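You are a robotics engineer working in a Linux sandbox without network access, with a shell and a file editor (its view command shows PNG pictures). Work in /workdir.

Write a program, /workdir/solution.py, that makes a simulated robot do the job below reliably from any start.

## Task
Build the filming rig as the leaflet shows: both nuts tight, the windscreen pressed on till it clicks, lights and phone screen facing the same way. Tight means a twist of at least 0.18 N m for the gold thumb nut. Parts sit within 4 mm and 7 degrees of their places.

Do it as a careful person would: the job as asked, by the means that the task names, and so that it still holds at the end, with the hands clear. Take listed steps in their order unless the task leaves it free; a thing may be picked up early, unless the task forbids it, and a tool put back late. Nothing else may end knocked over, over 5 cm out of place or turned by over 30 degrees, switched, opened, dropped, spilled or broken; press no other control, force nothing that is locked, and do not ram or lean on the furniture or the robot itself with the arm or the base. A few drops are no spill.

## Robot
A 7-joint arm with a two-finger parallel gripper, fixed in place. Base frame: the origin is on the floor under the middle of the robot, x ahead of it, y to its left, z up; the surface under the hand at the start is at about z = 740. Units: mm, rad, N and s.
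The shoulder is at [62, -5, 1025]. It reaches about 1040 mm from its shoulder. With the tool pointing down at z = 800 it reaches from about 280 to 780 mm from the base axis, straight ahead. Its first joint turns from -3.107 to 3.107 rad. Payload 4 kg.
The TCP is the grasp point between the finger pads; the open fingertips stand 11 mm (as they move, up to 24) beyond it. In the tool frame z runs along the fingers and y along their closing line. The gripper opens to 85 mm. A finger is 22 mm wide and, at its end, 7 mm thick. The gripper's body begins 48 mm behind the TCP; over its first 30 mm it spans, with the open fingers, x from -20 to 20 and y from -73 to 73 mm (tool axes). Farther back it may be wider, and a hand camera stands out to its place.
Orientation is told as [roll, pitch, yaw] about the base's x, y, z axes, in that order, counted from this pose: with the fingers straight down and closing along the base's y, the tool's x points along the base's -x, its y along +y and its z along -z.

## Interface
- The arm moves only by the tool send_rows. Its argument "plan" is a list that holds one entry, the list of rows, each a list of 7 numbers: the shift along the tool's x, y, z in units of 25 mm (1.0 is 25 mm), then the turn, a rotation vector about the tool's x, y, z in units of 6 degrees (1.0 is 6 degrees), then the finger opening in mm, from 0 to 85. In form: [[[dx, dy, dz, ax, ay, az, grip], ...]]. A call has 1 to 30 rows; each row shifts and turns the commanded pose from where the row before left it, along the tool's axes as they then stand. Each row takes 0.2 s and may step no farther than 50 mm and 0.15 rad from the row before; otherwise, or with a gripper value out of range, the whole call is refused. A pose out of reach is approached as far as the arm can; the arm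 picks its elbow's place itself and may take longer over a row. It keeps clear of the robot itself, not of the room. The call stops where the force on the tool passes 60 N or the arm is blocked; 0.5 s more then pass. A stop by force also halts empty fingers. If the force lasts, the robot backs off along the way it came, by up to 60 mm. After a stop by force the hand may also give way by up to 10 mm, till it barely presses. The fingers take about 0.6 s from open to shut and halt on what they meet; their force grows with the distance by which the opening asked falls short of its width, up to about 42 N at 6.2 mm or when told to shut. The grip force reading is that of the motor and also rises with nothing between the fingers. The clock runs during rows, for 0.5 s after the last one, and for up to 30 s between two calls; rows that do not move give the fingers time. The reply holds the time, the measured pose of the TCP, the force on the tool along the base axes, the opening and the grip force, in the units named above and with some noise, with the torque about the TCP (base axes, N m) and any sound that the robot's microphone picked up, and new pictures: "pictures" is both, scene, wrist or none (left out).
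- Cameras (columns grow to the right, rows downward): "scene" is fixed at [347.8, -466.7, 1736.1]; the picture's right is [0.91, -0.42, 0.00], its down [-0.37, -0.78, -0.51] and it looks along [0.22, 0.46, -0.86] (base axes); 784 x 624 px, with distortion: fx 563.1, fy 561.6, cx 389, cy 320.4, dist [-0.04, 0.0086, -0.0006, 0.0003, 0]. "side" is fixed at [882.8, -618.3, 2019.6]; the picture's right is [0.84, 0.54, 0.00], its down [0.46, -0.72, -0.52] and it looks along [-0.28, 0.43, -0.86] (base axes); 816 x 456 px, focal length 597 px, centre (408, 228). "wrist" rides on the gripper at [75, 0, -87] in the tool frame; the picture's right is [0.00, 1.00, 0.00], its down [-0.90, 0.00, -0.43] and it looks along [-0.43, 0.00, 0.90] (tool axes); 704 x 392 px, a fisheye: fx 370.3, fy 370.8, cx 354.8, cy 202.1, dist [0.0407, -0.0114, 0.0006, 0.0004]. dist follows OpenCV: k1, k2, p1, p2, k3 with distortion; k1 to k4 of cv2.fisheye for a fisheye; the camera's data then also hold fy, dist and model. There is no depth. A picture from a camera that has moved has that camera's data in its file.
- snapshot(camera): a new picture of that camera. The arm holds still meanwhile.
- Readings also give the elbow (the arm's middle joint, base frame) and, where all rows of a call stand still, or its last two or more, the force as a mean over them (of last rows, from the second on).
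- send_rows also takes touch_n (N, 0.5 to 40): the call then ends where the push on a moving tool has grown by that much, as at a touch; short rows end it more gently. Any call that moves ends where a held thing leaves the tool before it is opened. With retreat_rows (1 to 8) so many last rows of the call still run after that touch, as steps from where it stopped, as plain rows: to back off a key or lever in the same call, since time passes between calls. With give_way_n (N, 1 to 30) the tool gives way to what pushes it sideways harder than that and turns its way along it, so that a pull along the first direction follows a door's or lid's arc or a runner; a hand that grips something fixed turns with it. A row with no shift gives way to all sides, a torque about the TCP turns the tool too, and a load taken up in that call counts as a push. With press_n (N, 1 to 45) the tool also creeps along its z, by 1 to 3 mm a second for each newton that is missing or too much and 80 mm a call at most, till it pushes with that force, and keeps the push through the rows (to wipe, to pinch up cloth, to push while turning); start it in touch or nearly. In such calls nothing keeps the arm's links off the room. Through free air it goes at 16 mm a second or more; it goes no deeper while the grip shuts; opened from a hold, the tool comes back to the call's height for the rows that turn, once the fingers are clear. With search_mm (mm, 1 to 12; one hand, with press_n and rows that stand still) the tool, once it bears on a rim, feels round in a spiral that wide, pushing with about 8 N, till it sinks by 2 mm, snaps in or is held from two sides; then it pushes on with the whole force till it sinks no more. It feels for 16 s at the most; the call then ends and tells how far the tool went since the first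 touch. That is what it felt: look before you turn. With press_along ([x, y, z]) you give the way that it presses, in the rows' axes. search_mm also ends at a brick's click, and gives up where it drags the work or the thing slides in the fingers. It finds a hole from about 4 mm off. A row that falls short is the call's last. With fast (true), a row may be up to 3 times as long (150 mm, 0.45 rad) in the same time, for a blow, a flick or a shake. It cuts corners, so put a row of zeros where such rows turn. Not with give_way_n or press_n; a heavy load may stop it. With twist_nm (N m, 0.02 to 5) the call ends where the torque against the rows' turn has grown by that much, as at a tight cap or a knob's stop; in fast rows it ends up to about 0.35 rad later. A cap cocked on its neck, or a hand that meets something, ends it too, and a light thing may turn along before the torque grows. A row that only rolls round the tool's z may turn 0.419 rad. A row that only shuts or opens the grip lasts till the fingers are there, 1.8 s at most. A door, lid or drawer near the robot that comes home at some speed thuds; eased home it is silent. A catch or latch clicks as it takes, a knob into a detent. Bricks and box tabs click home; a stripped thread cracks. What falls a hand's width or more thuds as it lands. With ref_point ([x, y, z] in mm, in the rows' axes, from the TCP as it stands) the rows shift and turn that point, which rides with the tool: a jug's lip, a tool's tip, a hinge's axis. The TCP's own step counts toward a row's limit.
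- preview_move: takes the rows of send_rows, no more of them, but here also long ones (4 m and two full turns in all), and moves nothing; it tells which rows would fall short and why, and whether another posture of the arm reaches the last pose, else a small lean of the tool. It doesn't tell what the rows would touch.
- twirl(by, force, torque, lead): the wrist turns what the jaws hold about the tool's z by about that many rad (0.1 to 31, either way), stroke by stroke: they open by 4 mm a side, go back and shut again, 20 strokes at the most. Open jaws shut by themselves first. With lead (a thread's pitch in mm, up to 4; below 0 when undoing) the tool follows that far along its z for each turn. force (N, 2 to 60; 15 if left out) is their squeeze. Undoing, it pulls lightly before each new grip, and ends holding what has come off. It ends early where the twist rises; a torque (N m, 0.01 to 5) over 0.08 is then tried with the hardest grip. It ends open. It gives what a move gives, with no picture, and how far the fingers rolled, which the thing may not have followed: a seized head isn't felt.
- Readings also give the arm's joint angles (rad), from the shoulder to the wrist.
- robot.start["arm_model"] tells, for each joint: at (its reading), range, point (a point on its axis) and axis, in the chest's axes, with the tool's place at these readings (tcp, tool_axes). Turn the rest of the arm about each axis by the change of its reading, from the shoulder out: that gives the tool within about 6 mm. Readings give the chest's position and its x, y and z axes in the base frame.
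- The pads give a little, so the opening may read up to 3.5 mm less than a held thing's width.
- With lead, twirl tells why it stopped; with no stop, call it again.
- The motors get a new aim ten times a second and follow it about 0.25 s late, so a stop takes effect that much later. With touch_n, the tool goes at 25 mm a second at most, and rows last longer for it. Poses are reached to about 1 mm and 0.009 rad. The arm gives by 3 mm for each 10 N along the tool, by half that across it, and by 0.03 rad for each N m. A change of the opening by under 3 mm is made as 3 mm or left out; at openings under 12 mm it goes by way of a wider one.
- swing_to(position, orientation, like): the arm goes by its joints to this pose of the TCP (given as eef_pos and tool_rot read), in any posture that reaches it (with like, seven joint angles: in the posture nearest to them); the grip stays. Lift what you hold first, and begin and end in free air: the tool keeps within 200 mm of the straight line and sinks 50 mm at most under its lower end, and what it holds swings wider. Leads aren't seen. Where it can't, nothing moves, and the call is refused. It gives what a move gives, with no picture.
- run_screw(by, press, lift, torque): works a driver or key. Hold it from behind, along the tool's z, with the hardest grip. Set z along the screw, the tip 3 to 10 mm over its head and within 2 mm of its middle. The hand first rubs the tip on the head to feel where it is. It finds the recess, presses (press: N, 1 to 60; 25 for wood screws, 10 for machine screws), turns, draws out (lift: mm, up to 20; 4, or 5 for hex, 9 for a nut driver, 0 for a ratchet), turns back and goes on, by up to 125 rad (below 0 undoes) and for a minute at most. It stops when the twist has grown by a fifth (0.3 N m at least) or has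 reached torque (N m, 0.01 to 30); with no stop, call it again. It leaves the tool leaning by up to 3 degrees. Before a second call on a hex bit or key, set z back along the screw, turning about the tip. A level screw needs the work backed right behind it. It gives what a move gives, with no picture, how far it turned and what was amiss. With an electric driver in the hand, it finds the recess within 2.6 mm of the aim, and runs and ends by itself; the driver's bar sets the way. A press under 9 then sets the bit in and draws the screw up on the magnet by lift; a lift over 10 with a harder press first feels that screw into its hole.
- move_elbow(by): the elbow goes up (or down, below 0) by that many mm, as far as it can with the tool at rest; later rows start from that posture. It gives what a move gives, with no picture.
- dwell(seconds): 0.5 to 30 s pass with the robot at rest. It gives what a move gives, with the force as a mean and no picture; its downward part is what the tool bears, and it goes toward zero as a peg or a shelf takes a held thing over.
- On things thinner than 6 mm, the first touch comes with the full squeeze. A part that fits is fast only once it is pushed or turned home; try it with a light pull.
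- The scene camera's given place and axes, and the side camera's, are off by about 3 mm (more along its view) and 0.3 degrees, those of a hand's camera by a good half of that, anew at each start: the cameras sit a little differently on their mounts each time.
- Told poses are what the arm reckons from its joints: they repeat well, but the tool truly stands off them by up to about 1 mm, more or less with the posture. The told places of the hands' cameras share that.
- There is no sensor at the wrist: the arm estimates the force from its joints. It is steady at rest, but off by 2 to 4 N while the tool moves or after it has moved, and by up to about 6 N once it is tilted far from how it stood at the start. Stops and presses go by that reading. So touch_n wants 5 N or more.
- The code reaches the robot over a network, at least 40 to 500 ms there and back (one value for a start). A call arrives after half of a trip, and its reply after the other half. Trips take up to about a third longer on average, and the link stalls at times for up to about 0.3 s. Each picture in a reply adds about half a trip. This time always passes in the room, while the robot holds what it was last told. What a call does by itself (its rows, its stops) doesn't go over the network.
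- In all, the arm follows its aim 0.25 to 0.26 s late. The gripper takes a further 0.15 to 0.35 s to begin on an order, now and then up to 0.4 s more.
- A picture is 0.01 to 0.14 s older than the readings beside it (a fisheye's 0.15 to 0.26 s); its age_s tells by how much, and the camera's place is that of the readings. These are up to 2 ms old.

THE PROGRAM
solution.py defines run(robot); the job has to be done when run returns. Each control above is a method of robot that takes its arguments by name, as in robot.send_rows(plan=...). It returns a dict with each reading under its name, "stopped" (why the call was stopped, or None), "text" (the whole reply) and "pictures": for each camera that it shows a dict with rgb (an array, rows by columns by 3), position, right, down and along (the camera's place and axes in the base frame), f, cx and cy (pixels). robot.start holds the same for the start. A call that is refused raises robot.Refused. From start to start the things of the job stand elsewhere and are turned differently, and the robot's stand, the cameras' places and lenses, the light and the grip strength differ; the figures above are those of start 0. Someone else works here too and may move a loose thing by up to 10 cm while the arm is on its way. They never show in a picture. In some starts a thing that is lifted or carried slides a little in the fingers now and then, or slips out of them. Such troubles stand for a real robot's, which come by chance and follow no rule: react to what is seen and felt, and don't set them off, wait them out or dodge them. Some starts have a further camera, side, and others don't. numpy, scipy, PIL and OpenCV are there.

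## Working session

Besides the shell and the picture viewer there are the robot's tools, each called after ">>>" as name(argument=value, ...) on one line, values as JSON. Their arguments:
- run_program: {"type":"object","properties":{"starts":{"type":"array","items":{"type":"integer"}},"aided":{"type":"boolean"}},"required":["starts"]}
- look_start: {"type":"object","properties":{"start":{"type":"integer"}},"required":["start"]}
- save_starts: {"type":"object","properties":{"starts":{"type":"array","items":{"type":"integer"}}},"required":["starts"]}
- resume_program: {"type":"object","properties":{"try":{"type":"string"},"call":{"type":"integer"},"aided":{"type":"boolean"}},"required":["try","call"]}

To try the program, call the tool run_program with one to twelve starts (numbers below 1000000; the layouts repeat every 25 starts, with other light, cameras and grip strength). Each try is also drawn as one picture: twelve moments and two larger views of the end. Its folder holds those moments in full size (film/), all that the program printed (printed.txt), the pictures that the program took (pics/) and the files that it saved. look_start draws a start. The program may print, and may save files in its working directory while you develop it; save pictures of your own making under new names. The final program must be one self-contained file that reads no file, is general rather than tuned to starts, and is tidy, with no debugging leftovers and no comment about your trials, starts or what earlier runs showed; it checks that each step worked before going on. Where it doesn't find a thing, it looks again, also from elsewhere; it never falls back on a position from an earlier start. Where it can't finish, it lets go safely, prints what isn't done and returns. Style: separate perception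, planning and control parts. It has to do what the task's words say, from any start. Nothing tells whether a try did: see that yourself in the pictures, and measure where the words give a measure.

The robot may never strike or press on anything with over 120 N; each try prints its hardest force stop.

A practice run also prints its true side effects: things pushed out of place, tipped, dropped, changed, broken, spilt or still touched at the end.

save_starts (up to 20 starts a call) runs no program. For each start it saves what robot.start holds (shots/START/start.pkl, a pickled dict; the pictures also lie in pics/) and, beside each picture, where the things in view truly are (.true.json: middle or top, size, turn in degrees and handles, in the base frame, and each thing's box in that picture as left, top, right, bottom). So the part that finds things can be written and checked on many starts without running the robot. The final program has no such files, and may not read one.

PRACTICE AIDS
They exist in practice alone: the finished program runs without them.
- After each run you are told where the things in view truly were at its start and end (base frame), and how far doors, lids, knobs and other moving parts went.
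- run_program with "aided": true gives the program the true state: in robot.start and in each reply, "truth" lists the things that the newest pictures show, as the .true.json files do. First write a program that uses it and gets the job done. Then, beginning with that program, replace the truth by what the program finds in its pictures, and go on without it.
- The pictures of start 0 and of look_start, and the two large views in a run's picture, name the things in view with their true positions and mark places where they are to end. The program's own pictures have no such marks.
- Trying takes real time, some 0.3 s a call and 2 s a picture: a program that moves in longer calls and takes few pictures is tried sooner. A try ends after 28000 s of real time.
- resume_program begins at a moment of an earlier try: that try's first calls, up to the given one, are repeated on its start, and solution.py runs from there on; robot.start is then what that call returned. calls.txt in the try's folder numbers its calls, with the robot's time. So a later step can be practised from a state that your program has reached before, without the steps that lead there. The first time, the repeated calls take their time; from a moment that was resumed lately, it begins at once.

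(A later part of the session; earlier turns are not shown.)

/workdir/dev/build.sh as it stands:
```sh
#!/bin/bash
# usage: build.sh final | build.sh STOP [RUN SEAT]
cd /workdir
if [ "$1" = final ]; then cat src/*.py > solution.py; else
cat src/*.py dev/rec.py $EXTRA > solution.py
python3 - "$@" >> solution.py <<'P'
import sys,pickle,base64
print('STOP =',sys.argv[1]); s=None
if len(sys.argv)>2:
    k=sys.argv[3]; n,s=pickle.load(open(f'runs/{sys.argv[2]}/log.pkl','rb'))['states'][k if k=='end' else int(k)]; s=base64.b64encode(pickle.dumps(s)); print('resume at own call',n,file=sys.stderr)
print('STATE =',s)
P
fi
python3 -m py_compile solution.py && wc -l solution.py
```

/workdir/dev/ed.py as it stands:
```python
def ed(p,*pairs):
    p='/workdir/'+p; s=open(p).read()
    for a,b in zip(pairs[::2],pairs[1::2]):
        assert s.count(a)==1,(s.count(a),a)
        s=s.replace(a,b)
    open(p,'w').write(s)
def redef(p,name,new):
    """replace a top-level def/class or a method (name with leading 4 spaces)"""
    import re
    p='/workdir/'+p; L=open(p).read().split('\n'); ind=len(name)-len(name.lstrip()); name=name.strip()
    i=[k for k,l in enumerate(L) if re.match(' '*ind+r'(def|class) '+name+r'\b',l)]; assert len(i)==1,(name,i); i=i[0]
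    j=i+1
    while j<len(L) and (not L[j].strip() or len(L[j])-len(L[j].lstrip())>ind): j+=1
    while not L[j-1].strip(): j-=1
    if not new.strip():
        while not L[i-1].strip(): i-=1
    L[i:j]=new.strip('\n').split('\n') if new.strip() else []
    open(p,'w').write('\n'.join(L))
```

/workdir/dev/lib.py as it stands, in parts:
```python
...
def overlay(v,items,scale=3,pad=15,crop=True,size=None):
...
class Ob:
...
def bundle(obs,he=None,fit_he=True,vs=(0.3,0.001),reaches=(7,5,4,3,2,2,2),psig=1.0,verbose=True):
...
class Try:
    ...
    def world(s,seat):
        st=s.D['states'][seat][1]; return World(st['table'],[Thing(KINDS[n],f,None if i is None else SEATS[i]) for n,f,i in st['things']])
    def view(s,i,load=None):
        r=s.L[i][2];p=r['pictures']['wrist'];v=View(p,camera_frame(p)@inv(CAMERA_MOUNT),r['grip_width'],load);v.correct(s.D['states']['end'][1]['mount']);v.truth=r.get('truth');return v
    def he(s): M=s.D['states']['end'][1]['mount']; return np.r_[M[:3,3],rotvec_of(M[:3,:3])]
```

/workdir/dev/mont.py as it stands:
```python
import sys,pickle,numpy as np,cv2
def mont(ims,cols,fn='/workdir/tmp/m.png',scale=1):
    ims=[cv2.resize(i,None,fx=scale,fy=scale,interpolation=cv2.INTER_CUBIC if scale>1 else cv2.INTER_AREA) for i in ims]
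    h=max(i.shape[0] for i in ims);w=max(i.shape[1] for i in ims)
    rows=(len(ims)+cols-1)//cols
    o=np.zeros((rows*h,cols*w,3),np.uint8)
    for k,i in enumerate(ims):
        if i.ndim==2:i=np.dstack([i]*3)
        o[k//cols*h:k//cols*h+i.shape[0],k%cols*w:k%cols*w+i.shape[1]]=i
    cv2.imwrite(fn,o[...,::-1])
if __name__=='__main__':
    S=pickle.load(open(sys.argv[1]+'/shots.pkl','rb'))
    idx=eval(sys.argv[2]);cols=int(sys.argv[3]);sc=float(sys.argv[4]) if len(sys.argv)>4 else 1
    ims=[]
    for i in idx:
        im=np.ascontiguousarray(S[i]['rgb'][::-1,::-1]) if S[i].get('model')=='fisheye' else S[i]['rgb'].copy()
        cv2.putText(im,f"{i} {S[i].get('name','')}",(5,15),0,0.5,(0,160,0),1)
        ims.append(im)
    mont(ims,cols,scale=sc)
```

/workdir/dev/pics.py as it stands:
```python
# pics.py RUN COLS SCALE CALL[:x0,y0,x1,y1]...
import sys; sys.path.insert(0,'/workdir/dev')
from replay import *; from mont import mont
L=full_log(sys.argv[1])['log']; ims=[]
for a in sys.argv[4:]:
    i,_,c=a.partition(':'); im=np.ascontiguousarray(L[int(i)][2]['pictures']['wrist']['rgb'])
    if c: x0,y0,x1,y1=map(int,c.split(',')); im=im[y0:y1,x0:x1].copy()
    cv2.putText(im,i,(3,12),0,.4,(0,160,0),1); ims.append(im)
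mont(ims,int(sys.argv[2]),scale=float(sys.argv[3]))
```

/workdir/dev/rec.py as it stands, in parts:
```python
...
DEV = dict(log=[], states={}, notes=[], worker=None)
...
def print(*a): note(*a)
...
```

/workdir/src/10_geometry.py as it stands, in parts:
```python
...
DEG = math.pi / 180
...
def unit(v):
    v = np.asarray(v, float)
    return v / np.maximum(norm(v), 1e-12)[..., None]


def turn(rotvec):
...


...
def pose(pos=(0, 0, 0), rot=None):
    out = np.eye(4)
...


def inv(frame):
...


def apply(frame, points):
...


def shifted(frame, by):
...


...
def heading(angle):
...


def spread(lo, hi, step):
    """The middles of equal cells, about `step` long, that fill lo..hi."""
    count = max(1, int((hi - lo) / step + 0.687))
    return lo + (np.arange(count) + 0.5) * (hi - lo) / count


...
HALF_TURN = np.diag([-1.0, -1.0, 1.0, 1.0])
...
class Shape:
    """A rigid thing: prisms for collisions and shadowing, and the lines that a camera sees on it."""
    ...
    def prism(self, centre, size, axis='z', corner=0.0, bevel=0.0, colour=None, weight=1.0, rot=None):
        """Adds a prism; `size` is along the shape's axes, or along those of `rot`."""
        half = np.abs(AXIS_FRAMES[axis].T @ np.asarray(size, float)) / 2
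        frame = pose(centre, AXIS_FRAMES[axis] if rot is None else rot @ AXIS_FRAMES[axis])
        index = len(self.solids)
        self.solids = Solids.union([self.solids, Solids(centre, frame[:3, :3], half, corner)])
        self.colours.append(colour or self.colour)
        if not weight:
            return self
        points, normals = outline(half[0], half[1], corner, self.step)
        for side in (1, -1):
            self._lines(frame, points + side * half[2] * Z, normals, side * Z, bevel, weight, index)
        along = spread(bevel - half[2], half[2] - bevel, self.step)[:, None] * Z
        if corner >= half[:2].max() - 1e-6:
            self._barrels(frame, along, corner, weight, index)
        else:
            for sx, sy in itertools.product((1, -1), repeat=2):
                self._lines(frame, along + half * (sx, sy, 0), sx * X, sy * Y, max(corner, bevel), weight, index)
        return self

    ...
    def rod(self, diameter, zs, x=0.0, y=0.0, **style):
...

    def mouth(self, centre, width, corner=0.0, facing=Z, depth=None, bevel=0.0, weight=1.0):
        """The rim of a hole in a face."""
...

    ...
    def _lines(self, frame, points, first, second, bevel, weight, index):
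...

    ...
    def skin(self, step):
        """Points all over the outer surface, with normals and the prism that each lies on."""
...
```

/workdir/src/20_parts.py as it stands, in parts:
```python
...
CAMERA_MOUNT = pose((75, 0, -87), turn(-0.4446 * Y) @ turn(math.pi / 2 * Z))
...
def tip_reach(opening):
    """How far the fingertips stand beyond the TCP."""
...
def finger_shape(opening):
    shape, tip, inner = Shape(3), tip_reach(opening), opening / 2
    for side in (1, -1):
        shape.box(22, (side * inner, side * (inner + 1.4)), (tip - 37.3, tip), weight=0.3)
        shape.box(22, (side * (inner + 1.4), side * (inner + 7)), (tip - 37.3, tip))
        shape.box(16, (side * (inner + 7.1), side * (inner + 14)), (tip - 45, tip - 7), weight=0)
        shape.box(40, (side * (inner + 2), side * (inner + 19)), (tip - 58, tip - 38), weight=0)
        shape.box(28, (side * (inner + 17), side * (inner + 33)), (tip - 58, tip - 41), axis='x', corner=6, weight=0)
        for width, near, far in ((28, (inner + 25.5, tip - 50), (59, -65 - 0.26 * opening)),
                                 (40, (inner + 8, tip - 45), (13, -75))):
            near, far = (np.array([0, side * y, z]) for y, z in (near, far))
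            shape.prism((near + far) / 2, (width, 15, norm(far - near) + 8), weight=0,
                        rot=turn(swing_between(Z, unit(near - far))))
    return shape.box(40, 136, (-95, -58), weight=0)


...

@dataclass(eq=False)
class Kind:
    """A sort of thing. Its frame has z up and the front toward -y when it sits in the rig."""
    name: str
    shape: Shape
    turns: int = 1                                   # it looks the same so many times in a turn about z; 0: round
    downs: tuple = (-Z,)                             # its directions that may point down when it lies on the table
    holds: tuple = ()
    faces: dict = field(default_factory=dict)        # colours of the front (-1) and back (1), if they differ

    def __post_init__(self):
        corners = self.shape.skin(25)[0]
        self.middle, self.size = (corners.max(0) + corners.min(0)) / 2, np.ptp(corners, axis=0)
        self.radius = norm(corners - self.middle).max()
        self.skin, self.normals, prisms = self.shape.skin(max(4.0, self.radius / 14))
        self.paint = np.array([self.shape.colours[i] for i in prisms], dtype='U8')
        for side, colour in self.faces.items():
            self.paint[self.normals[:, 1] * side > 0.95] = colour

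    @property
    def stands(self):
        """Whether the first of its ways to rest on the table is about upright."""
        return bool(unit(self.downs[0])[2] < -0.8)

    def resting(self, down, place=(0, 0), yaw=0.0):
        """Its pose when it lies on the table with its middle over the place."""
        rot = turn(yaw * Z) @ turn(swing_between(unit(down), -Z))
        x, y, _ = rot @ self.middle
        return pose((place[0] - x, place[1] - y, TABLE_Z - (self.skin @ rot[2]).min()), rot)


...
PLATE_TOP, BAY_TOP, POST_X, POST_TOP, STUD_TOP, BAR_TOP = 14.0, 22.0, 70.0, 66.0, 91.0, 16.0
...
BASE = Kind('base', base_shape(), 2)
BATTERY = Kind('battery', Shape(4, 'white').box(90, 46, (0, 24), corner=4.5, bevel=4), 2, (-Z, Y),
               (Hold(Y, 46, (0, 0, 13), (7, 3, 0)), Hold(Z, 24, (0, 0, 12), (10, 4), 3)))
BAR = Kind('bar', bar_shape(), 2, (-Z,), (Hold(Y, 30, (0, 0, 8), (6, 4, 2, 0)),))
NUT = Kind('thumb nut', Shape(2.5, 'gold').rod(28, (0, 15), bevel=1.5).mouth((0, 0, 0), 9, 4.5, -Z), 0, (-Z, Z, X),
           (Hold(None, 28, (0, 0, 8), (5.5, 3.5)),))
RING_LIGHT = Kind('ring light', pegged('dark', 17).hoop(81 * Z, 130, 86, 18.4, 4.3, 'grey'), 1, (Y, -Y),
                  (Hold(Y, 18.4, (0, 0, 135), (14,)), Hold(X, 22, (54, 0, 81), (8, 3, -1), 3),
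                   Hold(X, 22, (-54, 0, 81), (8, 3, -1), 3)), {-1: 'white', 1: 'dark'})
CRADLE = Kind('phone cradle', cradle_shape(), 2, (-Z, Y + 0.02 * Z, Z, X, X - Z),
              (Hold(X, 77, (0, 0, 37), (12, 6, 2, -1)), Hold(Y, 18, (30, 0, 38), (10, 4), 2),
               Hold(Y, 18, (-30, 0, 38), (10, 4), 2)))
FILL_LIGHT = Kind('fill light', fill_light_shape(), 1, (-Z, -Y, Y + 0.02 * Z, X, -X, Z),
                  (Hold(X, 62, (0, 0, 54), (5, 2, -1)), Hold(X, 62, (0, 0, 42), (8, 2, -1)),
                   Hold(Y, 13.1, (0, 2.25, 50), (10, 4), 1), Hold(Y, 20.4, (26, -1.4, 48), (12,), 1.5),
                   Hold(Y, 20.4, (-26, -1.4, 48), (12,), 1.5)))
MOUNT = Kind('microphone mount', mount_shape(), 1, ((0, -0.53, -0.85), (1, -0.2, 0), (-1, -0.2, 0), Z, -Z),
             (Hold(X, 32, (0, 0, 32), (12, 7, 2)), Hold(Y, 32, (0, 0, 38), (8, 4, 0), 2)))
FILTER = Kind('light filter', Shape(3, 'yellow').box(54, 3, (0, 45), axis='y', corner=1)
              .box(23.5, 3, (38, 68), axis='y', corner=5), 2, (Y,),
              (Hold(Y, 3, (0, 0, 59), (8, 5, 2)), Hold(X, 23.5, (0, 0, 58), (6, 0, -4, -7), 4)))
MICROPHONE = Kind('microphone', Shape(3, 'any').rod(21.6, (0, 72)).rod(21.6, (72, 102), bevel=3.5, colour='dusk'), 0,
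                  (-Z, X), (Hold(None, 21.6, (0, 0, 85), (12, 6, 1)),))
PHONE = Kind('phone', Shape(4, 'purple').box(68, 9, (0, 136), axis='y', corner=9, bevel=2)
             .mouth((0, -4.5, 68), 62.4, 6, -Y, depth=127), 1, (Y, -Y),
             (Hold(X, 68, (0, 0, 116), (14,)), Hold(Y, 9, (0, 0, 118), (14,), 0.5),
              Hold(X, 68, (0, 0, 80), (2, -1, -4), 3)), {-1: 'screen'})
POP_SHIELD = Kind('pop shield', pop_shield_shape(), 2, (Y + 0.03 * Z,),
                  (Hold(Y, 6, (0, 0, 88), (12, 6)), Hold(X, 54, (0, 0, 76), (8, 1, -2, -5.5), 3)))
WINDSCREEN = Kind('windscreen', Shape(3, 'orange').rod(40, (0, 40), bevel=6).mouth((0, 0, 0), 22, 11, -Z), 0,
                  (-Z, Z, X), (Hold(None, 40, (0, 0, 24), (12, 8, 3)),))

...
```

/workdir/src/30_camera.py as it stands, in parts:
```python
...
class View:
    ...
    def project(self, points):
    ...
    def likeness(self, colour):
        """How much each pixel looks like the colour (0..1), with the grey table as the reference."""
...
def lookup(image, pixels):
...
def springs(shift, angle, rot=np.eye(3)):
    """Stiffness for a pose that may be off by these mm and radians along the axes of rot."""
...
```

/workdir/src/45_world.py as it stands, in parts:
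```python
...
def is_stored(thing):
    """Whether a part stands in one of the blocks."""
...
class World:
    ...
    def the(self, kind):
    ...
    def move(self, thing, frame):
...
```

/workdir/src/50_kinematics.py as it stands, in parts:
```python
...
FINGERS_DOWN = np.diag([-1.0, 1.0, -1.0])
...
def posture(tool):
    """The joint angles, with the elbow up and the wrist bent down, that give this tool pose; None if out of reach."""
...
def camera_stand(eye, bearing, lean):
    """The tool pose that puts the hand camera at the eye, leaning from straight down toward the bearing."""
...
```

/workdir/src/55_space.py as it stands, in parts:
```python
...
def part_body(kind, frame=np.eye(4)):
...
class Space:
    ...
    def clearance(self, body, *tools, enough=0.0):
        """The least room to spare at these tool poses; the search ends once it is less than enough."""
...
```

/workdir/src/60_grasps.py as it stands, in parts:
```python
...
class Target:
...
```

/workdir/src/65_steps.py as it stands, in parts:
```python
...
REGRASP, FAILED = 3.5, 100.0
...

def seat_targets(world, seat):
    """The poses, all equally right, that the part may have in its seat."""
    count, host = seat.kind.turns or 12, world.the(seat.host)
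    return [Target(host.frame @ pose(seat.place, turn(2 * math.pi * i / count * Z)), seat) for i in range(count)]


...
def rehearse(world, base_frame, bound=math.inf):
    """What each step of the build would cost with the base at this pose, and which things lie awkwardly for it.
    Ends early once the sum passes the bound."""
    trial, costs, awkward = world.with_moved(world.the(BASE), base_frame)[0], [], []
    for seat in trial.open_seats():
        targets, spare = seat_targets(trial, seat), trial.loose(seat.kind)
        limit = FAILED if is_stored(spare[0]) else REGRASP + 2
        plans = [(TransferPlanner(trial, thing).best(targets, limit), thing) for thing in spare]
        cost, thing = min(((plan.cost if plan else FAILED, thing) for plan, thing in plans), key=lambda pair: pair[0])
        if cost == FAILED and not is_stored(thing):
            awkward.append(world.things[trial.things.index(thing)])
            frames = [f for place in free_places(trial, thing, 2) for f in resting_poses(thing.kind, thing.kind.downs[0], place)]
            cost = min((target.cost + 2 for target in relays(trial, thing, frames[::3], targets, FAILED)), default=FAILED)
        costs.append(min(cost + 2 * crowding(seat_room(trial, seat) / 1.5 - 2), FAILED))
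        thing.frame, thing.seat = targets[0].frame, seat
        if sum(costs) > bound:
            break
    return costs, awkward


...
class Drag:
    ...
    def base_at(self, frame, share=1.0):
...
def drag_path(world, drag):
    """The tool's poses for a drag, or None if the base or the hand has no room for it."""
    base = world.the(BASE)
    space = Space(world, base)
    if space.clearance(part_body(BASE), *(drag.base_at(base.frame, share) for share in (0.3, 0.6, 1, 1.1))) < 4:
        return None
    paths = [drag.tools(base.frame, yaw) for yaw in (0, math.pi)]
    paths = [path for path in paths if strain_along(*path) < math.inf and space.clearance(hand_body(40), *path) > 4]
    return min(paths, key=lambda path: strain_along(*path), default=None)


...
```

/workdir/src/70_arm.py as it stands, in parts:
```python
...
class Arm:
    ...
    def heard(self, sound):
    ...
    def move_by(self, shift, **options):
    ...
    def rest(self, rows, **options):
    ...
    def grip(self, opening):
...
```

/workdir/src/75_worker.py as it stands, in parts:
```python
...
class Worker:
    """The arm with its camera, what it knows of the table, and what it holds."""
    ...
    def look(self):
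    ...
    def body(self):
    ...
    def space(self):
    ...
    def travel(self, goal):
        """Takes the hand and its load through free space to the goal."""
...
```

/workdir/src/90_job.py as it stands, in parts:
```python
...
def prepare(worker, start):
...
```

```bash
cd /workdir; cat > dev/x1.py <<'E'
def _run(robot):
    w=Worker(robot); prepare(w,robot.start); DEV['worker']=w; arm=w.arm; W=w.world
    def show(t): print(t, arm.tool[:3,3], 'aim', arm.aim[:3,3], arm.force, arm.reply['stopped'], [l for l in arm.reply['text'].split('\n') if l.startswith('heard') or l.startswith('the tool')], arm.reply['time'])
    ws=W.the(WINDSCREEN); top=apply(ws.frame,47*Z)
    def looks():
        for b,lean in ((20,50),(60,45),(-15,45)):
            t=camera_stand(top-20*Z-190*(heading(b*DEG)*math.sin(lean*DEG)-Z*math.cos(lean*DEG)),b*DEG,lean*DEG)
            t2=t@CAMERA_MOUNT@HALF_TURN@inv(CAMERA_MOUNT)
            for c in (t2,t):
                if posture(c) is not None and w.space().clearance(w.body(),c)>10:
                    w.travel(c); w.look(); print('look',b); break
    looks()
    arm.grip(0)
    tool=pose(top+(tip_reach(0)+6)*Z, turn(0.4*Z)@FINGERS_DOWN)
    w.travel(shifted(tool,20*Z)); w.look(); arm.move(tool); show('over')
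    for f in (6,12,20,30,40):
        arm.rest(2,press_n=f); show('press%d'%f); arm.aim=arm.tool
        if arm.heard('click'): break
    arm.rest(2,press_n=6); show('ease'); arm.aim=arm.tool
    arm.move_by(40*Z); w.look(); show('up')
    fl=W.the(FILTER); top=apply(fl.frame,72*Z); tool=pose(top+(tip_reach(0)+6)*Z, turn(0.4*Z)@FINGERS_DOWN)
    print('filter top model',apply(fl.frame,68*Z),'tip',tip_reach(0))
    w.travel(shifted(tool,20*Z)); w.look(); arm.move(tool); show('over')
    for f in (6,12,18):
        arm.rest(2,press_n=f); show('press%d'%f); arm.aim=arm.tool
    arm.move_by(100*Z); w.look()
    arm.grip(85); top=apply(ws.frame,47*Z)
    looks()
E
EXTRA=dev/x1.py dev/build.sh 99 013_start0 end
```

```text
2013 solution.pyresume at own call 190
```

>>> resume_program(try="013_start0", call=333, aided=true)

```text
start 0: the program ran to its end; ended at 1153 s after 11 calls; force stops 0; side effects: none; picture: runs/014_start0/film.png
truly, at the start (base frame, mm): filming rig base middle [517.0, 259.0, 786.0], turned -175.0 degrees; white battery pack middle [485.0, 478.0, 752.0], turned 11.0 degrees; pink rig bar middle [707.0, 116.0, 748.0], turned -87.0 degrees; stand ring light middle [597.0, -315.0, 827.0], turned -180.0 degrees; blue phone cradle middle [460.0, -249.0, 773.0], turned 67.0 degrees; grey fill light middle [493.0, -2.0, 751.0], turned -13.0 degrees; red microphone mount middle [675.0, -370.0, 760.0], turned -107.0 degrees; black pop shield middle [597.0, -45.0, 806.0], turned -180.0 degrees; purple phone middle [602.0, 494.0, 814.0], turned 17.0 degrees; yellow light filter middle [622.0, 427.0, 780.0], turned 17.0 degrees; silver pencil microphone middle [635.0, 383.0, 797.0], turned 17.0 degrees; gold thumb nut middle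 [660.0, -162.0, 747.0], turned 88.0 degrees; gold thumb nut middle [708.0, -176.0, 747.0], turned -169.0 degrees; orange windscreen middle [654.0, 560.0, 760.0], turned -175.0 degrees
truly, at the end (base frame, mm): filming rig base middle [517.0, 259.0, 786.0], turned -175.0 degrees; white battery pack middle [517.0, 259.0, 766.0], turned 6.0 degrees; pink rig bar middle [518.0, 259.0, 814.0], turned -175.0 degrees; stand ring light middle [341.0, 244.0, 887.0], turned 5.0 degrees; blue phone cradle middle [518.0, 259.0, 840.0], turned -175.0 degrees; grey fill light middle [695.0, 275.0, 847.0], turned 5.0 degrees; red microphone mount middle [637.0, 254.0, 837.0], turned 5.0 degrees; black pop shield middle [608.0, 217.0, 767.0], turned -177.0 degrees; purple phone middle [517.0, 259.0, 912.0], turned -175.0 degrees; yellow light filter middle [695.0, 269.0, 879.0], turned 5.0 degrees; silver pencil microphone middle [635.0, 270.0, 889.0], turned 6.0 degrees; gold thumb nut middle [448.0, 253.0, 829.0], turned 81.0 degrees; gold thumb nut middle [587.0, 266.0, 829.0], turned -167.0 degrees; orange windscreen middle [635.0, 271.0, 937.0], turned -144.0 degrees; slotted block middle [619.0, 436.0, 752.0], turned 107.0 degrees; filming rig leaflet middle [872.0, 46.0, 873.0], turned -82.0 degrees
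(most recent call last):
  File "solution.py", line 1976, in run
    try: _run(Recorder(robot))
         ~~~~^^^^^^^^^^^^^^^^^
  File "solution.py", line 1998, in _run
    w.travel(shifted(tool,20*Z)); w.look(); arm.move(tool); show('over')
    ~~~~~~~~^^^^^^^^^^^^^^^^^^^^
  File "solution.py", line 1760, in travel
    raise Setback('there is no free way')
<run_path>.Setback: there is no free way
```

```bash
cd /workdir; sed -i 's/turn(0.4\*Z)@FINGERS_DOWN/turn(3.2*Z)@FINGERS_DOWN/g' dev/x1.py; EXTRA=dev/x1.py dev/build.sh 99 013_start0 end
```

```text
2013 solution.py
resume at own call 190
```

>>> resume_program(try="013_start0", call=333, aided=true)

```text
start 0: the program ran to its end; ended at 1217 s after 42 calls; force stops 0; side effects: none; picture: runs/015_start0/film.png
truly, at the start (base frame, mm): filming rig base middle [517.0, 259.0, 786.0], turned -175.0 degrees; white battery pack middle [485.0, 478.0, 752.0], turned 11.0 degrees; pink rig bar middle [707.0, 116.0, 748.0], turned -87.0 degrees; stand ring light middle [597.0, -315.0, 827.0], turned -180.0 degrees; blue phone cradle middle [460.0, -249.0, 773.0], turned 67.0 degrees; grey fill light middle [493.0, -2.0, 751.0], turned -13.0 degrees; red microphone mount middle [675.0, -370.0, 760.0], turned -107.0 degrees; black pop shield middle [597.0, -45.0, 806.0], turned -180.0 degrees; purple phone middle [602.0, 494.0, 814.0], turned 17.0 degrees; yellow light filter middle [622.0, 427.0, 780.0], turned 17.0 degrees; silver pencil microphone middle [635.0, 383.0, 797.0], turned 17.0 degrees; gold thumb nut middle [660.0, -162.0, 747.0], turned 88.0 degrees; gold thumb nut middle [708.0, -176.0, 747.0], turned -169.0 degrees; orange windscreen middle [654.0, 560.0, 760.0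], turned -175.0 degrees
truly, at the end (base frame, mm): filming rig base middle [517.0, 259.0, 786.0], turned -175.0 degrees; white battery pack middle [517.0, 259.0, 766.0], turned 6.0 degrees; pink rig bar middle [518.0, 259.0, 814.0], turned -175.0 degrees; stand ring light middle [341.0, 244.0, 887.0], turned 5.0 degrees; blue phone cradle middle [518.0, 259.0, 840.0], turned -175.0 degrees; grey fill light middle [695.0, 275.0, 847.0], turned 5.0 degrees; red microphone mount middle [637.0, 254.0, 837.0], turned 5.0 degrees; black pop shield middle [608.0, 217.0, 767.0], turned -177.0 degrees; purple phone middle [517.0, 259.0, 912.0], turned -175.0 degrees; yellow light filter middle [696.0, 269.0, 876.0], turned 5.0 degrees; silver pencil microphone middle [636.0, 270.0, 889.0], turned 6.0 degrees; gold thumb nut middle [448.0, 253.0, 829.0], turned 81.0 degrees; gold thumb nut middle [587.0, 266.0, 829.0], turned -167.0 degrees; orange windscreen middle [636.0, 270.0, 936.0], turned -144.0 degrees; slotted block middle [619.0, 436.0, 752.0], turned 107.0 degrees; filming rig leaflet middle [872.0, 46.0, 873.0], turned -82.0 degrees
[36] look 60
[42] look -15
```

```bash
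cd /workdir; cat runs/015_start0/notes.txt | cut -c1-250
```

```text
[4] look 60
[10] look -15
[16] over [634.31 269.6  987.41] aim [634.74 269.77 986.46] [-0.9 -1.2  1. ] None [] 1165.8
[17] press6 [634.31 269.4  981.01] aim [634.74 269.77 986.46] [-0.4  -2.09  0.71] None [] 1167.0
[18] press12 [635.11 270.   980.81] aim [634.31 269.4  981.01] [-0.43 -2.96  6.01] None [] 1168.2
[19] SOUND snap
[19] press20 [635.21 270.6  979.61] aim [635.11 270.   980.81] [-1.67 -2.97 12.9 ] None ['heard: snap'] 1169.4
[20] press30 [636.01 270.3  979.41] aim [635.21 270.6  979.61] [-3.01 -3.45 22.76] None [] 1170.6
[21] press40 [636.51 270.5  979.41] aim [636.01 270.3  979.41] [-3.93 -4.44 33.33] None [] 1171.8
[22] ease [634.91 270.5  979.41] aim [636.51 270.5  979.41] [-2.03 -4.23 21.72] None [] 1173.0
[24] up [ 634.91  269.84 1007.1 ] aim [ 634.91  269.84 1007.1 ] [-1.24 -1.95 -0.6 ] None [] 1175.4
[24] filter top model [695.48 267.28 909.  ] tip 24.13
[27] over [695.12 266.96 942.09] aim [695.5  267.26 943.12] [ 0.5 -1.6 -1.5] None [] 1179.6
[28] press6 [695.52 266.86 937.39] aim [695.5  267.26 943.12] [ 0.94 -0.86 -1.2 ] None [] 1180.8
[29] press12 [696.12 267.16 935.49] aim [695.52 266.86 937.39] [ 0.5  -1.24  5.13] None [] 1182.0
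[30] press18 [695.92 267.36 933.19] aim [696.12 267.16 935.49] [-1.05 -1.72 11.56] None [] 1183.2
[36] look 60
[42] look -15
```

```bash
cd /workdir; python3 dev/pics.py 015_start0 2 1 4 10 36 42
```

```text
(no output)
```

View /workdir/tmp/m.png

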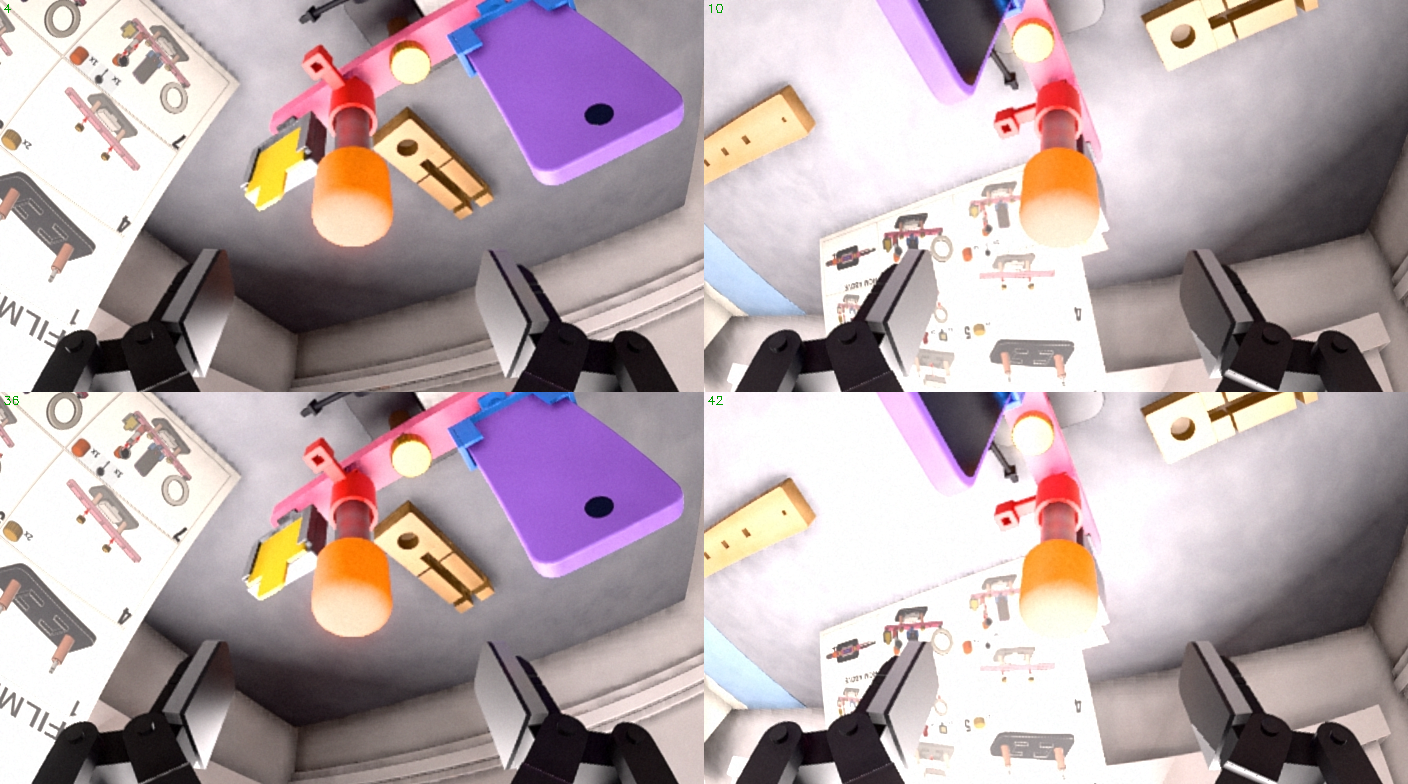

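```bash
cd /workdir; export OMP_NUM_THREADS=1 OPENBLAS_NUM_THREADS=1; cat > tmp/c2.py <<'E'
exec(open('/workdir/dev/lib.py').read())
A=Try('013_start0');B=Try('015_start0')
def ws(d=40,h=40,b=9): return Shape(3,'orange').rod(d,(0,26),bevel=0.5).rod(d+.02,(10,h),bevel=b)
W=A.world(12);T=W.the(WINDSCREEN).frame;print(T)
o1=Ob(ws,T,[A.view(174),A.view(176)],'*')
T2=pose((635.5,270,916))
o2=Ob(ws,T2,[B.view(i) for i in (24,36,42)],'*',st=springs((5,5,3),(.01,.01,.01)))
bundle([o1,o2],A.he(),fit_he=False)
mont([overlay(v,[(o.shape,o.T)],size=300) for o in (o1,o2) for v in o.views]+[cv2.resize(A.view(i).rgb[100:392,200:500],(300,300)) for i in (182,184,143,163,141)],5)
E
python3 tmp/c2.py
```

```text
[[  1.    -0.    -0.   652.98]
 [  0.     1.     0.   557.37]
 [  0.    -0.     1.   739.64]
 [  0.     0.     0.     1.  ]]
he [-0.23  1.75 -0.58] [ 0.04  0.06 -0.04] sig [0. 0. 0.] [0. 0. 0.] view rms [0.15 0.07 0.06 0.01 0.02 0.  ]
ws [653.83 558.68 739.7 ] [0.03 0.03 0.18] score [0.86 0.97]
     d=39.74, h=39.85?, b=9.14?
ws [635.78 269.5  916.23] [-0.02 -0.19  0.  ] score [0.79 0.85 0.65]
     d=40.16, h=38.90?, b=9.51?
```

View /workdir/tmp/m.png

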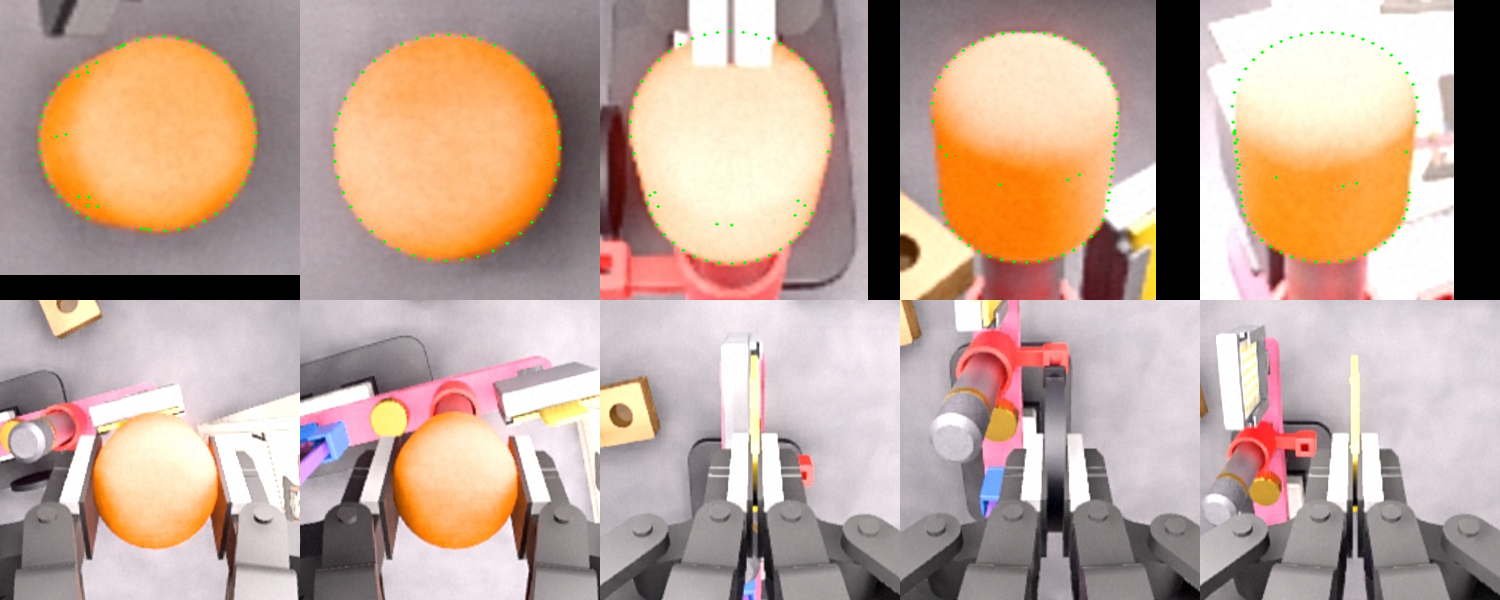

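```bash
cd /workdir; cat > tmp/e.py <<'E'
import sys; sys.path.insert(0,'/workdir/dev')
from ed import *
ed('src/10_geometry.py',
'''"""Adds a prism; `size` is along the shape's axes, or along those of `rot`."""''',
'''"""Adds a prism; `size` is along the shape's axes, or those of `rot`; `bevel` may differ for its two ends."""''',
'''        for side in (1, -1):
            self._lines(frame, points + side * half[2] * Z, normals, side * Z, bevel, weight, index)
        along = spread(bevel - half[2], half[2] - bevel, self.step)[:, None] * Z
''','''        bevels = np.broadcast_to(bevel, 2)
        for side, end_bevel in zip((-1, 1), bevels):
            self._lines(frame, points + side * half[2] * Z, normals, side * Z, end_bevel, weight, index)
        along = spread(bevels[0] - half[2], half[2] - bevels[1], self.step)[:, None] * Z
''','max(corner, bevel), weight, index)','max(corner, *bevels), weight, index)',
'''def spread(lo, hi, step):''','''def bearing_of(direction):
    return math.atan2(direction[1], direction[0])


def spread(lo, hi, step):''')
s=open('/workdir/src/20_parts.py').read()
s=s[:s.index('@dataclass(eq=False)\nclass Seat')]+'''@dataclass(eq=False)
class Seat:
    """Where the leaflet puts a part, in its host's frame. Within one panel of the leaflet the order is free."""
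    panel: int
    kind: Kind
    host: Kind
    place: tuple
    entry: float    # how deep the part enters
    push: float     # N that it may be pushed home with, without tipping the rig


MIC_FOOT, WINDSCREEN_FOOT = 16.0, 78.0
SEATS = [
    Seat(2, BATTERY, BASE, (0, 0, PLATE_TOP), BAY_TOP - PLATE_TOP, 35),
    Seat(3, BAR, BASE, (0, 0, POST_TOP), STUD_TOP - POST_TOP, 20),
    Seat(4, NUT, BAR, (POST_X, 0, BAR_TOP), STUD_TOP - POST_TOP - BAR_TOP, 0),
    Seat(4, NUT, BAR, (-POST_X, 0, BAR_TOP), STUD_TOP - POST_TOP - BAR_TOP, 0),
    Seat(5, MOUNT, BAR, (118, 0, BAR_TOP), 15, 30),
    Seat(5, FILL_LIGHT, BAR, (178, 0, BAR_TOP), 15, 20),
    Seat(5, CRADLE, BAR, (0, 0, BAR_TOP), 15, 30),
    Seat(5, RING_LIGHT, BAR, (-178, 0, BAR_TOP), 15, 20),
    Seat(6, MICROPHONE, MOUNT, (0, 0, MIC_FOOT), 46 - MIC_FOOT, 30),
    Seat(6, PHONE, CRADLE, (0, 0, 22), 30, 25),
    Seat(6, FILTER, FILL_LIGHT, (0, -6.4, 20), 46, 22),
    Seat(7, POP_SHIELD, MOUNT, (0, -40, 27.7), 14, 20),
    Seat(7, WINDSCREEN, MICROPHONE, (0, 0, WINDSCREEN_FOOT), 102 - WINDSCREEN_FOOT, 42),
]
'''
s=s.replace("rod(40, (0, 40), bevel=6).mouth((0, 0, 0), 22, 11, -Z), 0,\n                  (-Z","rod(40, (0, 40), bevel=(0.5, 9.5)).mouth((0, 0, 0), 22, 11, -Z),\n                  0, (-Z")
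open('/workdir/src/20_parts.py','w').write(s)
ed('src/20_parts.py','''    def resting(self, down''','''    def alike(self, frame):
        """All poses that cannot be told from this one."""
        count = self.turns or 12
        return [frame @ pose(rot=turn(2 * math.pi * i / count * Z)) for i in range(count)]

    def resting(self, down''')
redef('src/65_steps.py','seat_targets','''
def seat_targets(world, seat):
    """The poses, all equally right, that the part may have in its seat."""
    return [Target(frame, seat) for frame in seat.kind.alike(world.the(seat.host).frame @ pose(seat.place))]
''')
ed('src/65_steps.py','''    if space.clearance(part_body(BASE), *(drag.base_at(base.frame, share) for share in (0.3, 0.6, 1, 1.1))) < 4:
''','''    frames = [drag.base_at(base.frame, share) for share in (0.3, 0.6, 1, 1.1)]
    if space.clearance(part_body(BASE, pose(3 * Z)), *frames) < 4:
''','if cost == FAILED and not is_stored(thing):','if cost == FAILED and limit < FAILED:',
'limit = FAILED if is_stored(spare[0]) else REGRASP + 2','limit = FAILED if is_stored(spare[0]) or seat.kind is BAR else REGRASP + 2')
E
python3 tmp/e.py; grep -n "'screen'" src/*.py; export OMP_NUM_THREADS=1 OPENBLAS_NUM_THREADS=1; (seq 0 24 | xargs -P2 -n1 python3 dev/worlds.py > tmp/w.txt 2>&1 &) ; python3 - <<'E'
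exec(open('/workdir/dev/lib.py').read())
A=Try('013_start0')
W=A.world(9);t=W.the(PHONE)
for i in (110,112):
    v=A.view(i);v.likeness('screen');h=v.cache['hsv']
    for c in ('screen','purple'):
        k=PHONE;eye=apply(inv(t.frame),v.eye);s=(k.paint==c)&((unit(eye-k.skin)*k.normals).sum(1)>.25)
        if s.any(): print(i,c,s.sum(),np.percentile(lookup(h,v.project(apply(t.frame,k.skin[s]))),[10,50,90],axis=0).T.round(2).tolist())
print(A.view(112).truth[:2])
E
```

```text
src/20_parts.py:207:              Hold(X, 68, (0, 0, 80), (2, -1, -4), 3)), {-1: 'screen'})
src/30_camera.py:13:    'screen': (88, 160, (-1, 2), (-1, 0.7)), 'any': (0, 999, (-1, 2), (-1, 9)),
110 screen 334 [[32.65, 47.33, 286.82], [0.17, 0.41, 0.79], [0.23, 0.43, 1.08]]
110 purple 42 [[232.66, 266.17, 285.96], [0.05, 0.15, 0.24], [0.87, 1.22, 1.22]]
112 screen 334 [[31.94, 46.46, 298.61], [0.23, 0.56, 0.89], [0.17, 0.39, 1.13]]
112 purple 39 [[260.76, 271.49, 278.16], [0.12, 0.26, 0.4], [0.95, 1.39, 1.39]]
[{'name': 'filming rig base', 'centre': [517.0, 259.0, 786.0], 'size': [200.0, 110.0, 91.0], 'yaw': -175.0, 'tilt': 0, 'foot_top_z': [740.0, 831.0]}, {'name': 'white battery pack', 'centre': [517.0, 259.0, 766.0], 'size': [90.0, 46.0, 24.0], 'yaw': 5.0, 'tilt': 0, 'foot_top_z': [754.0, 778.0]}]
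```

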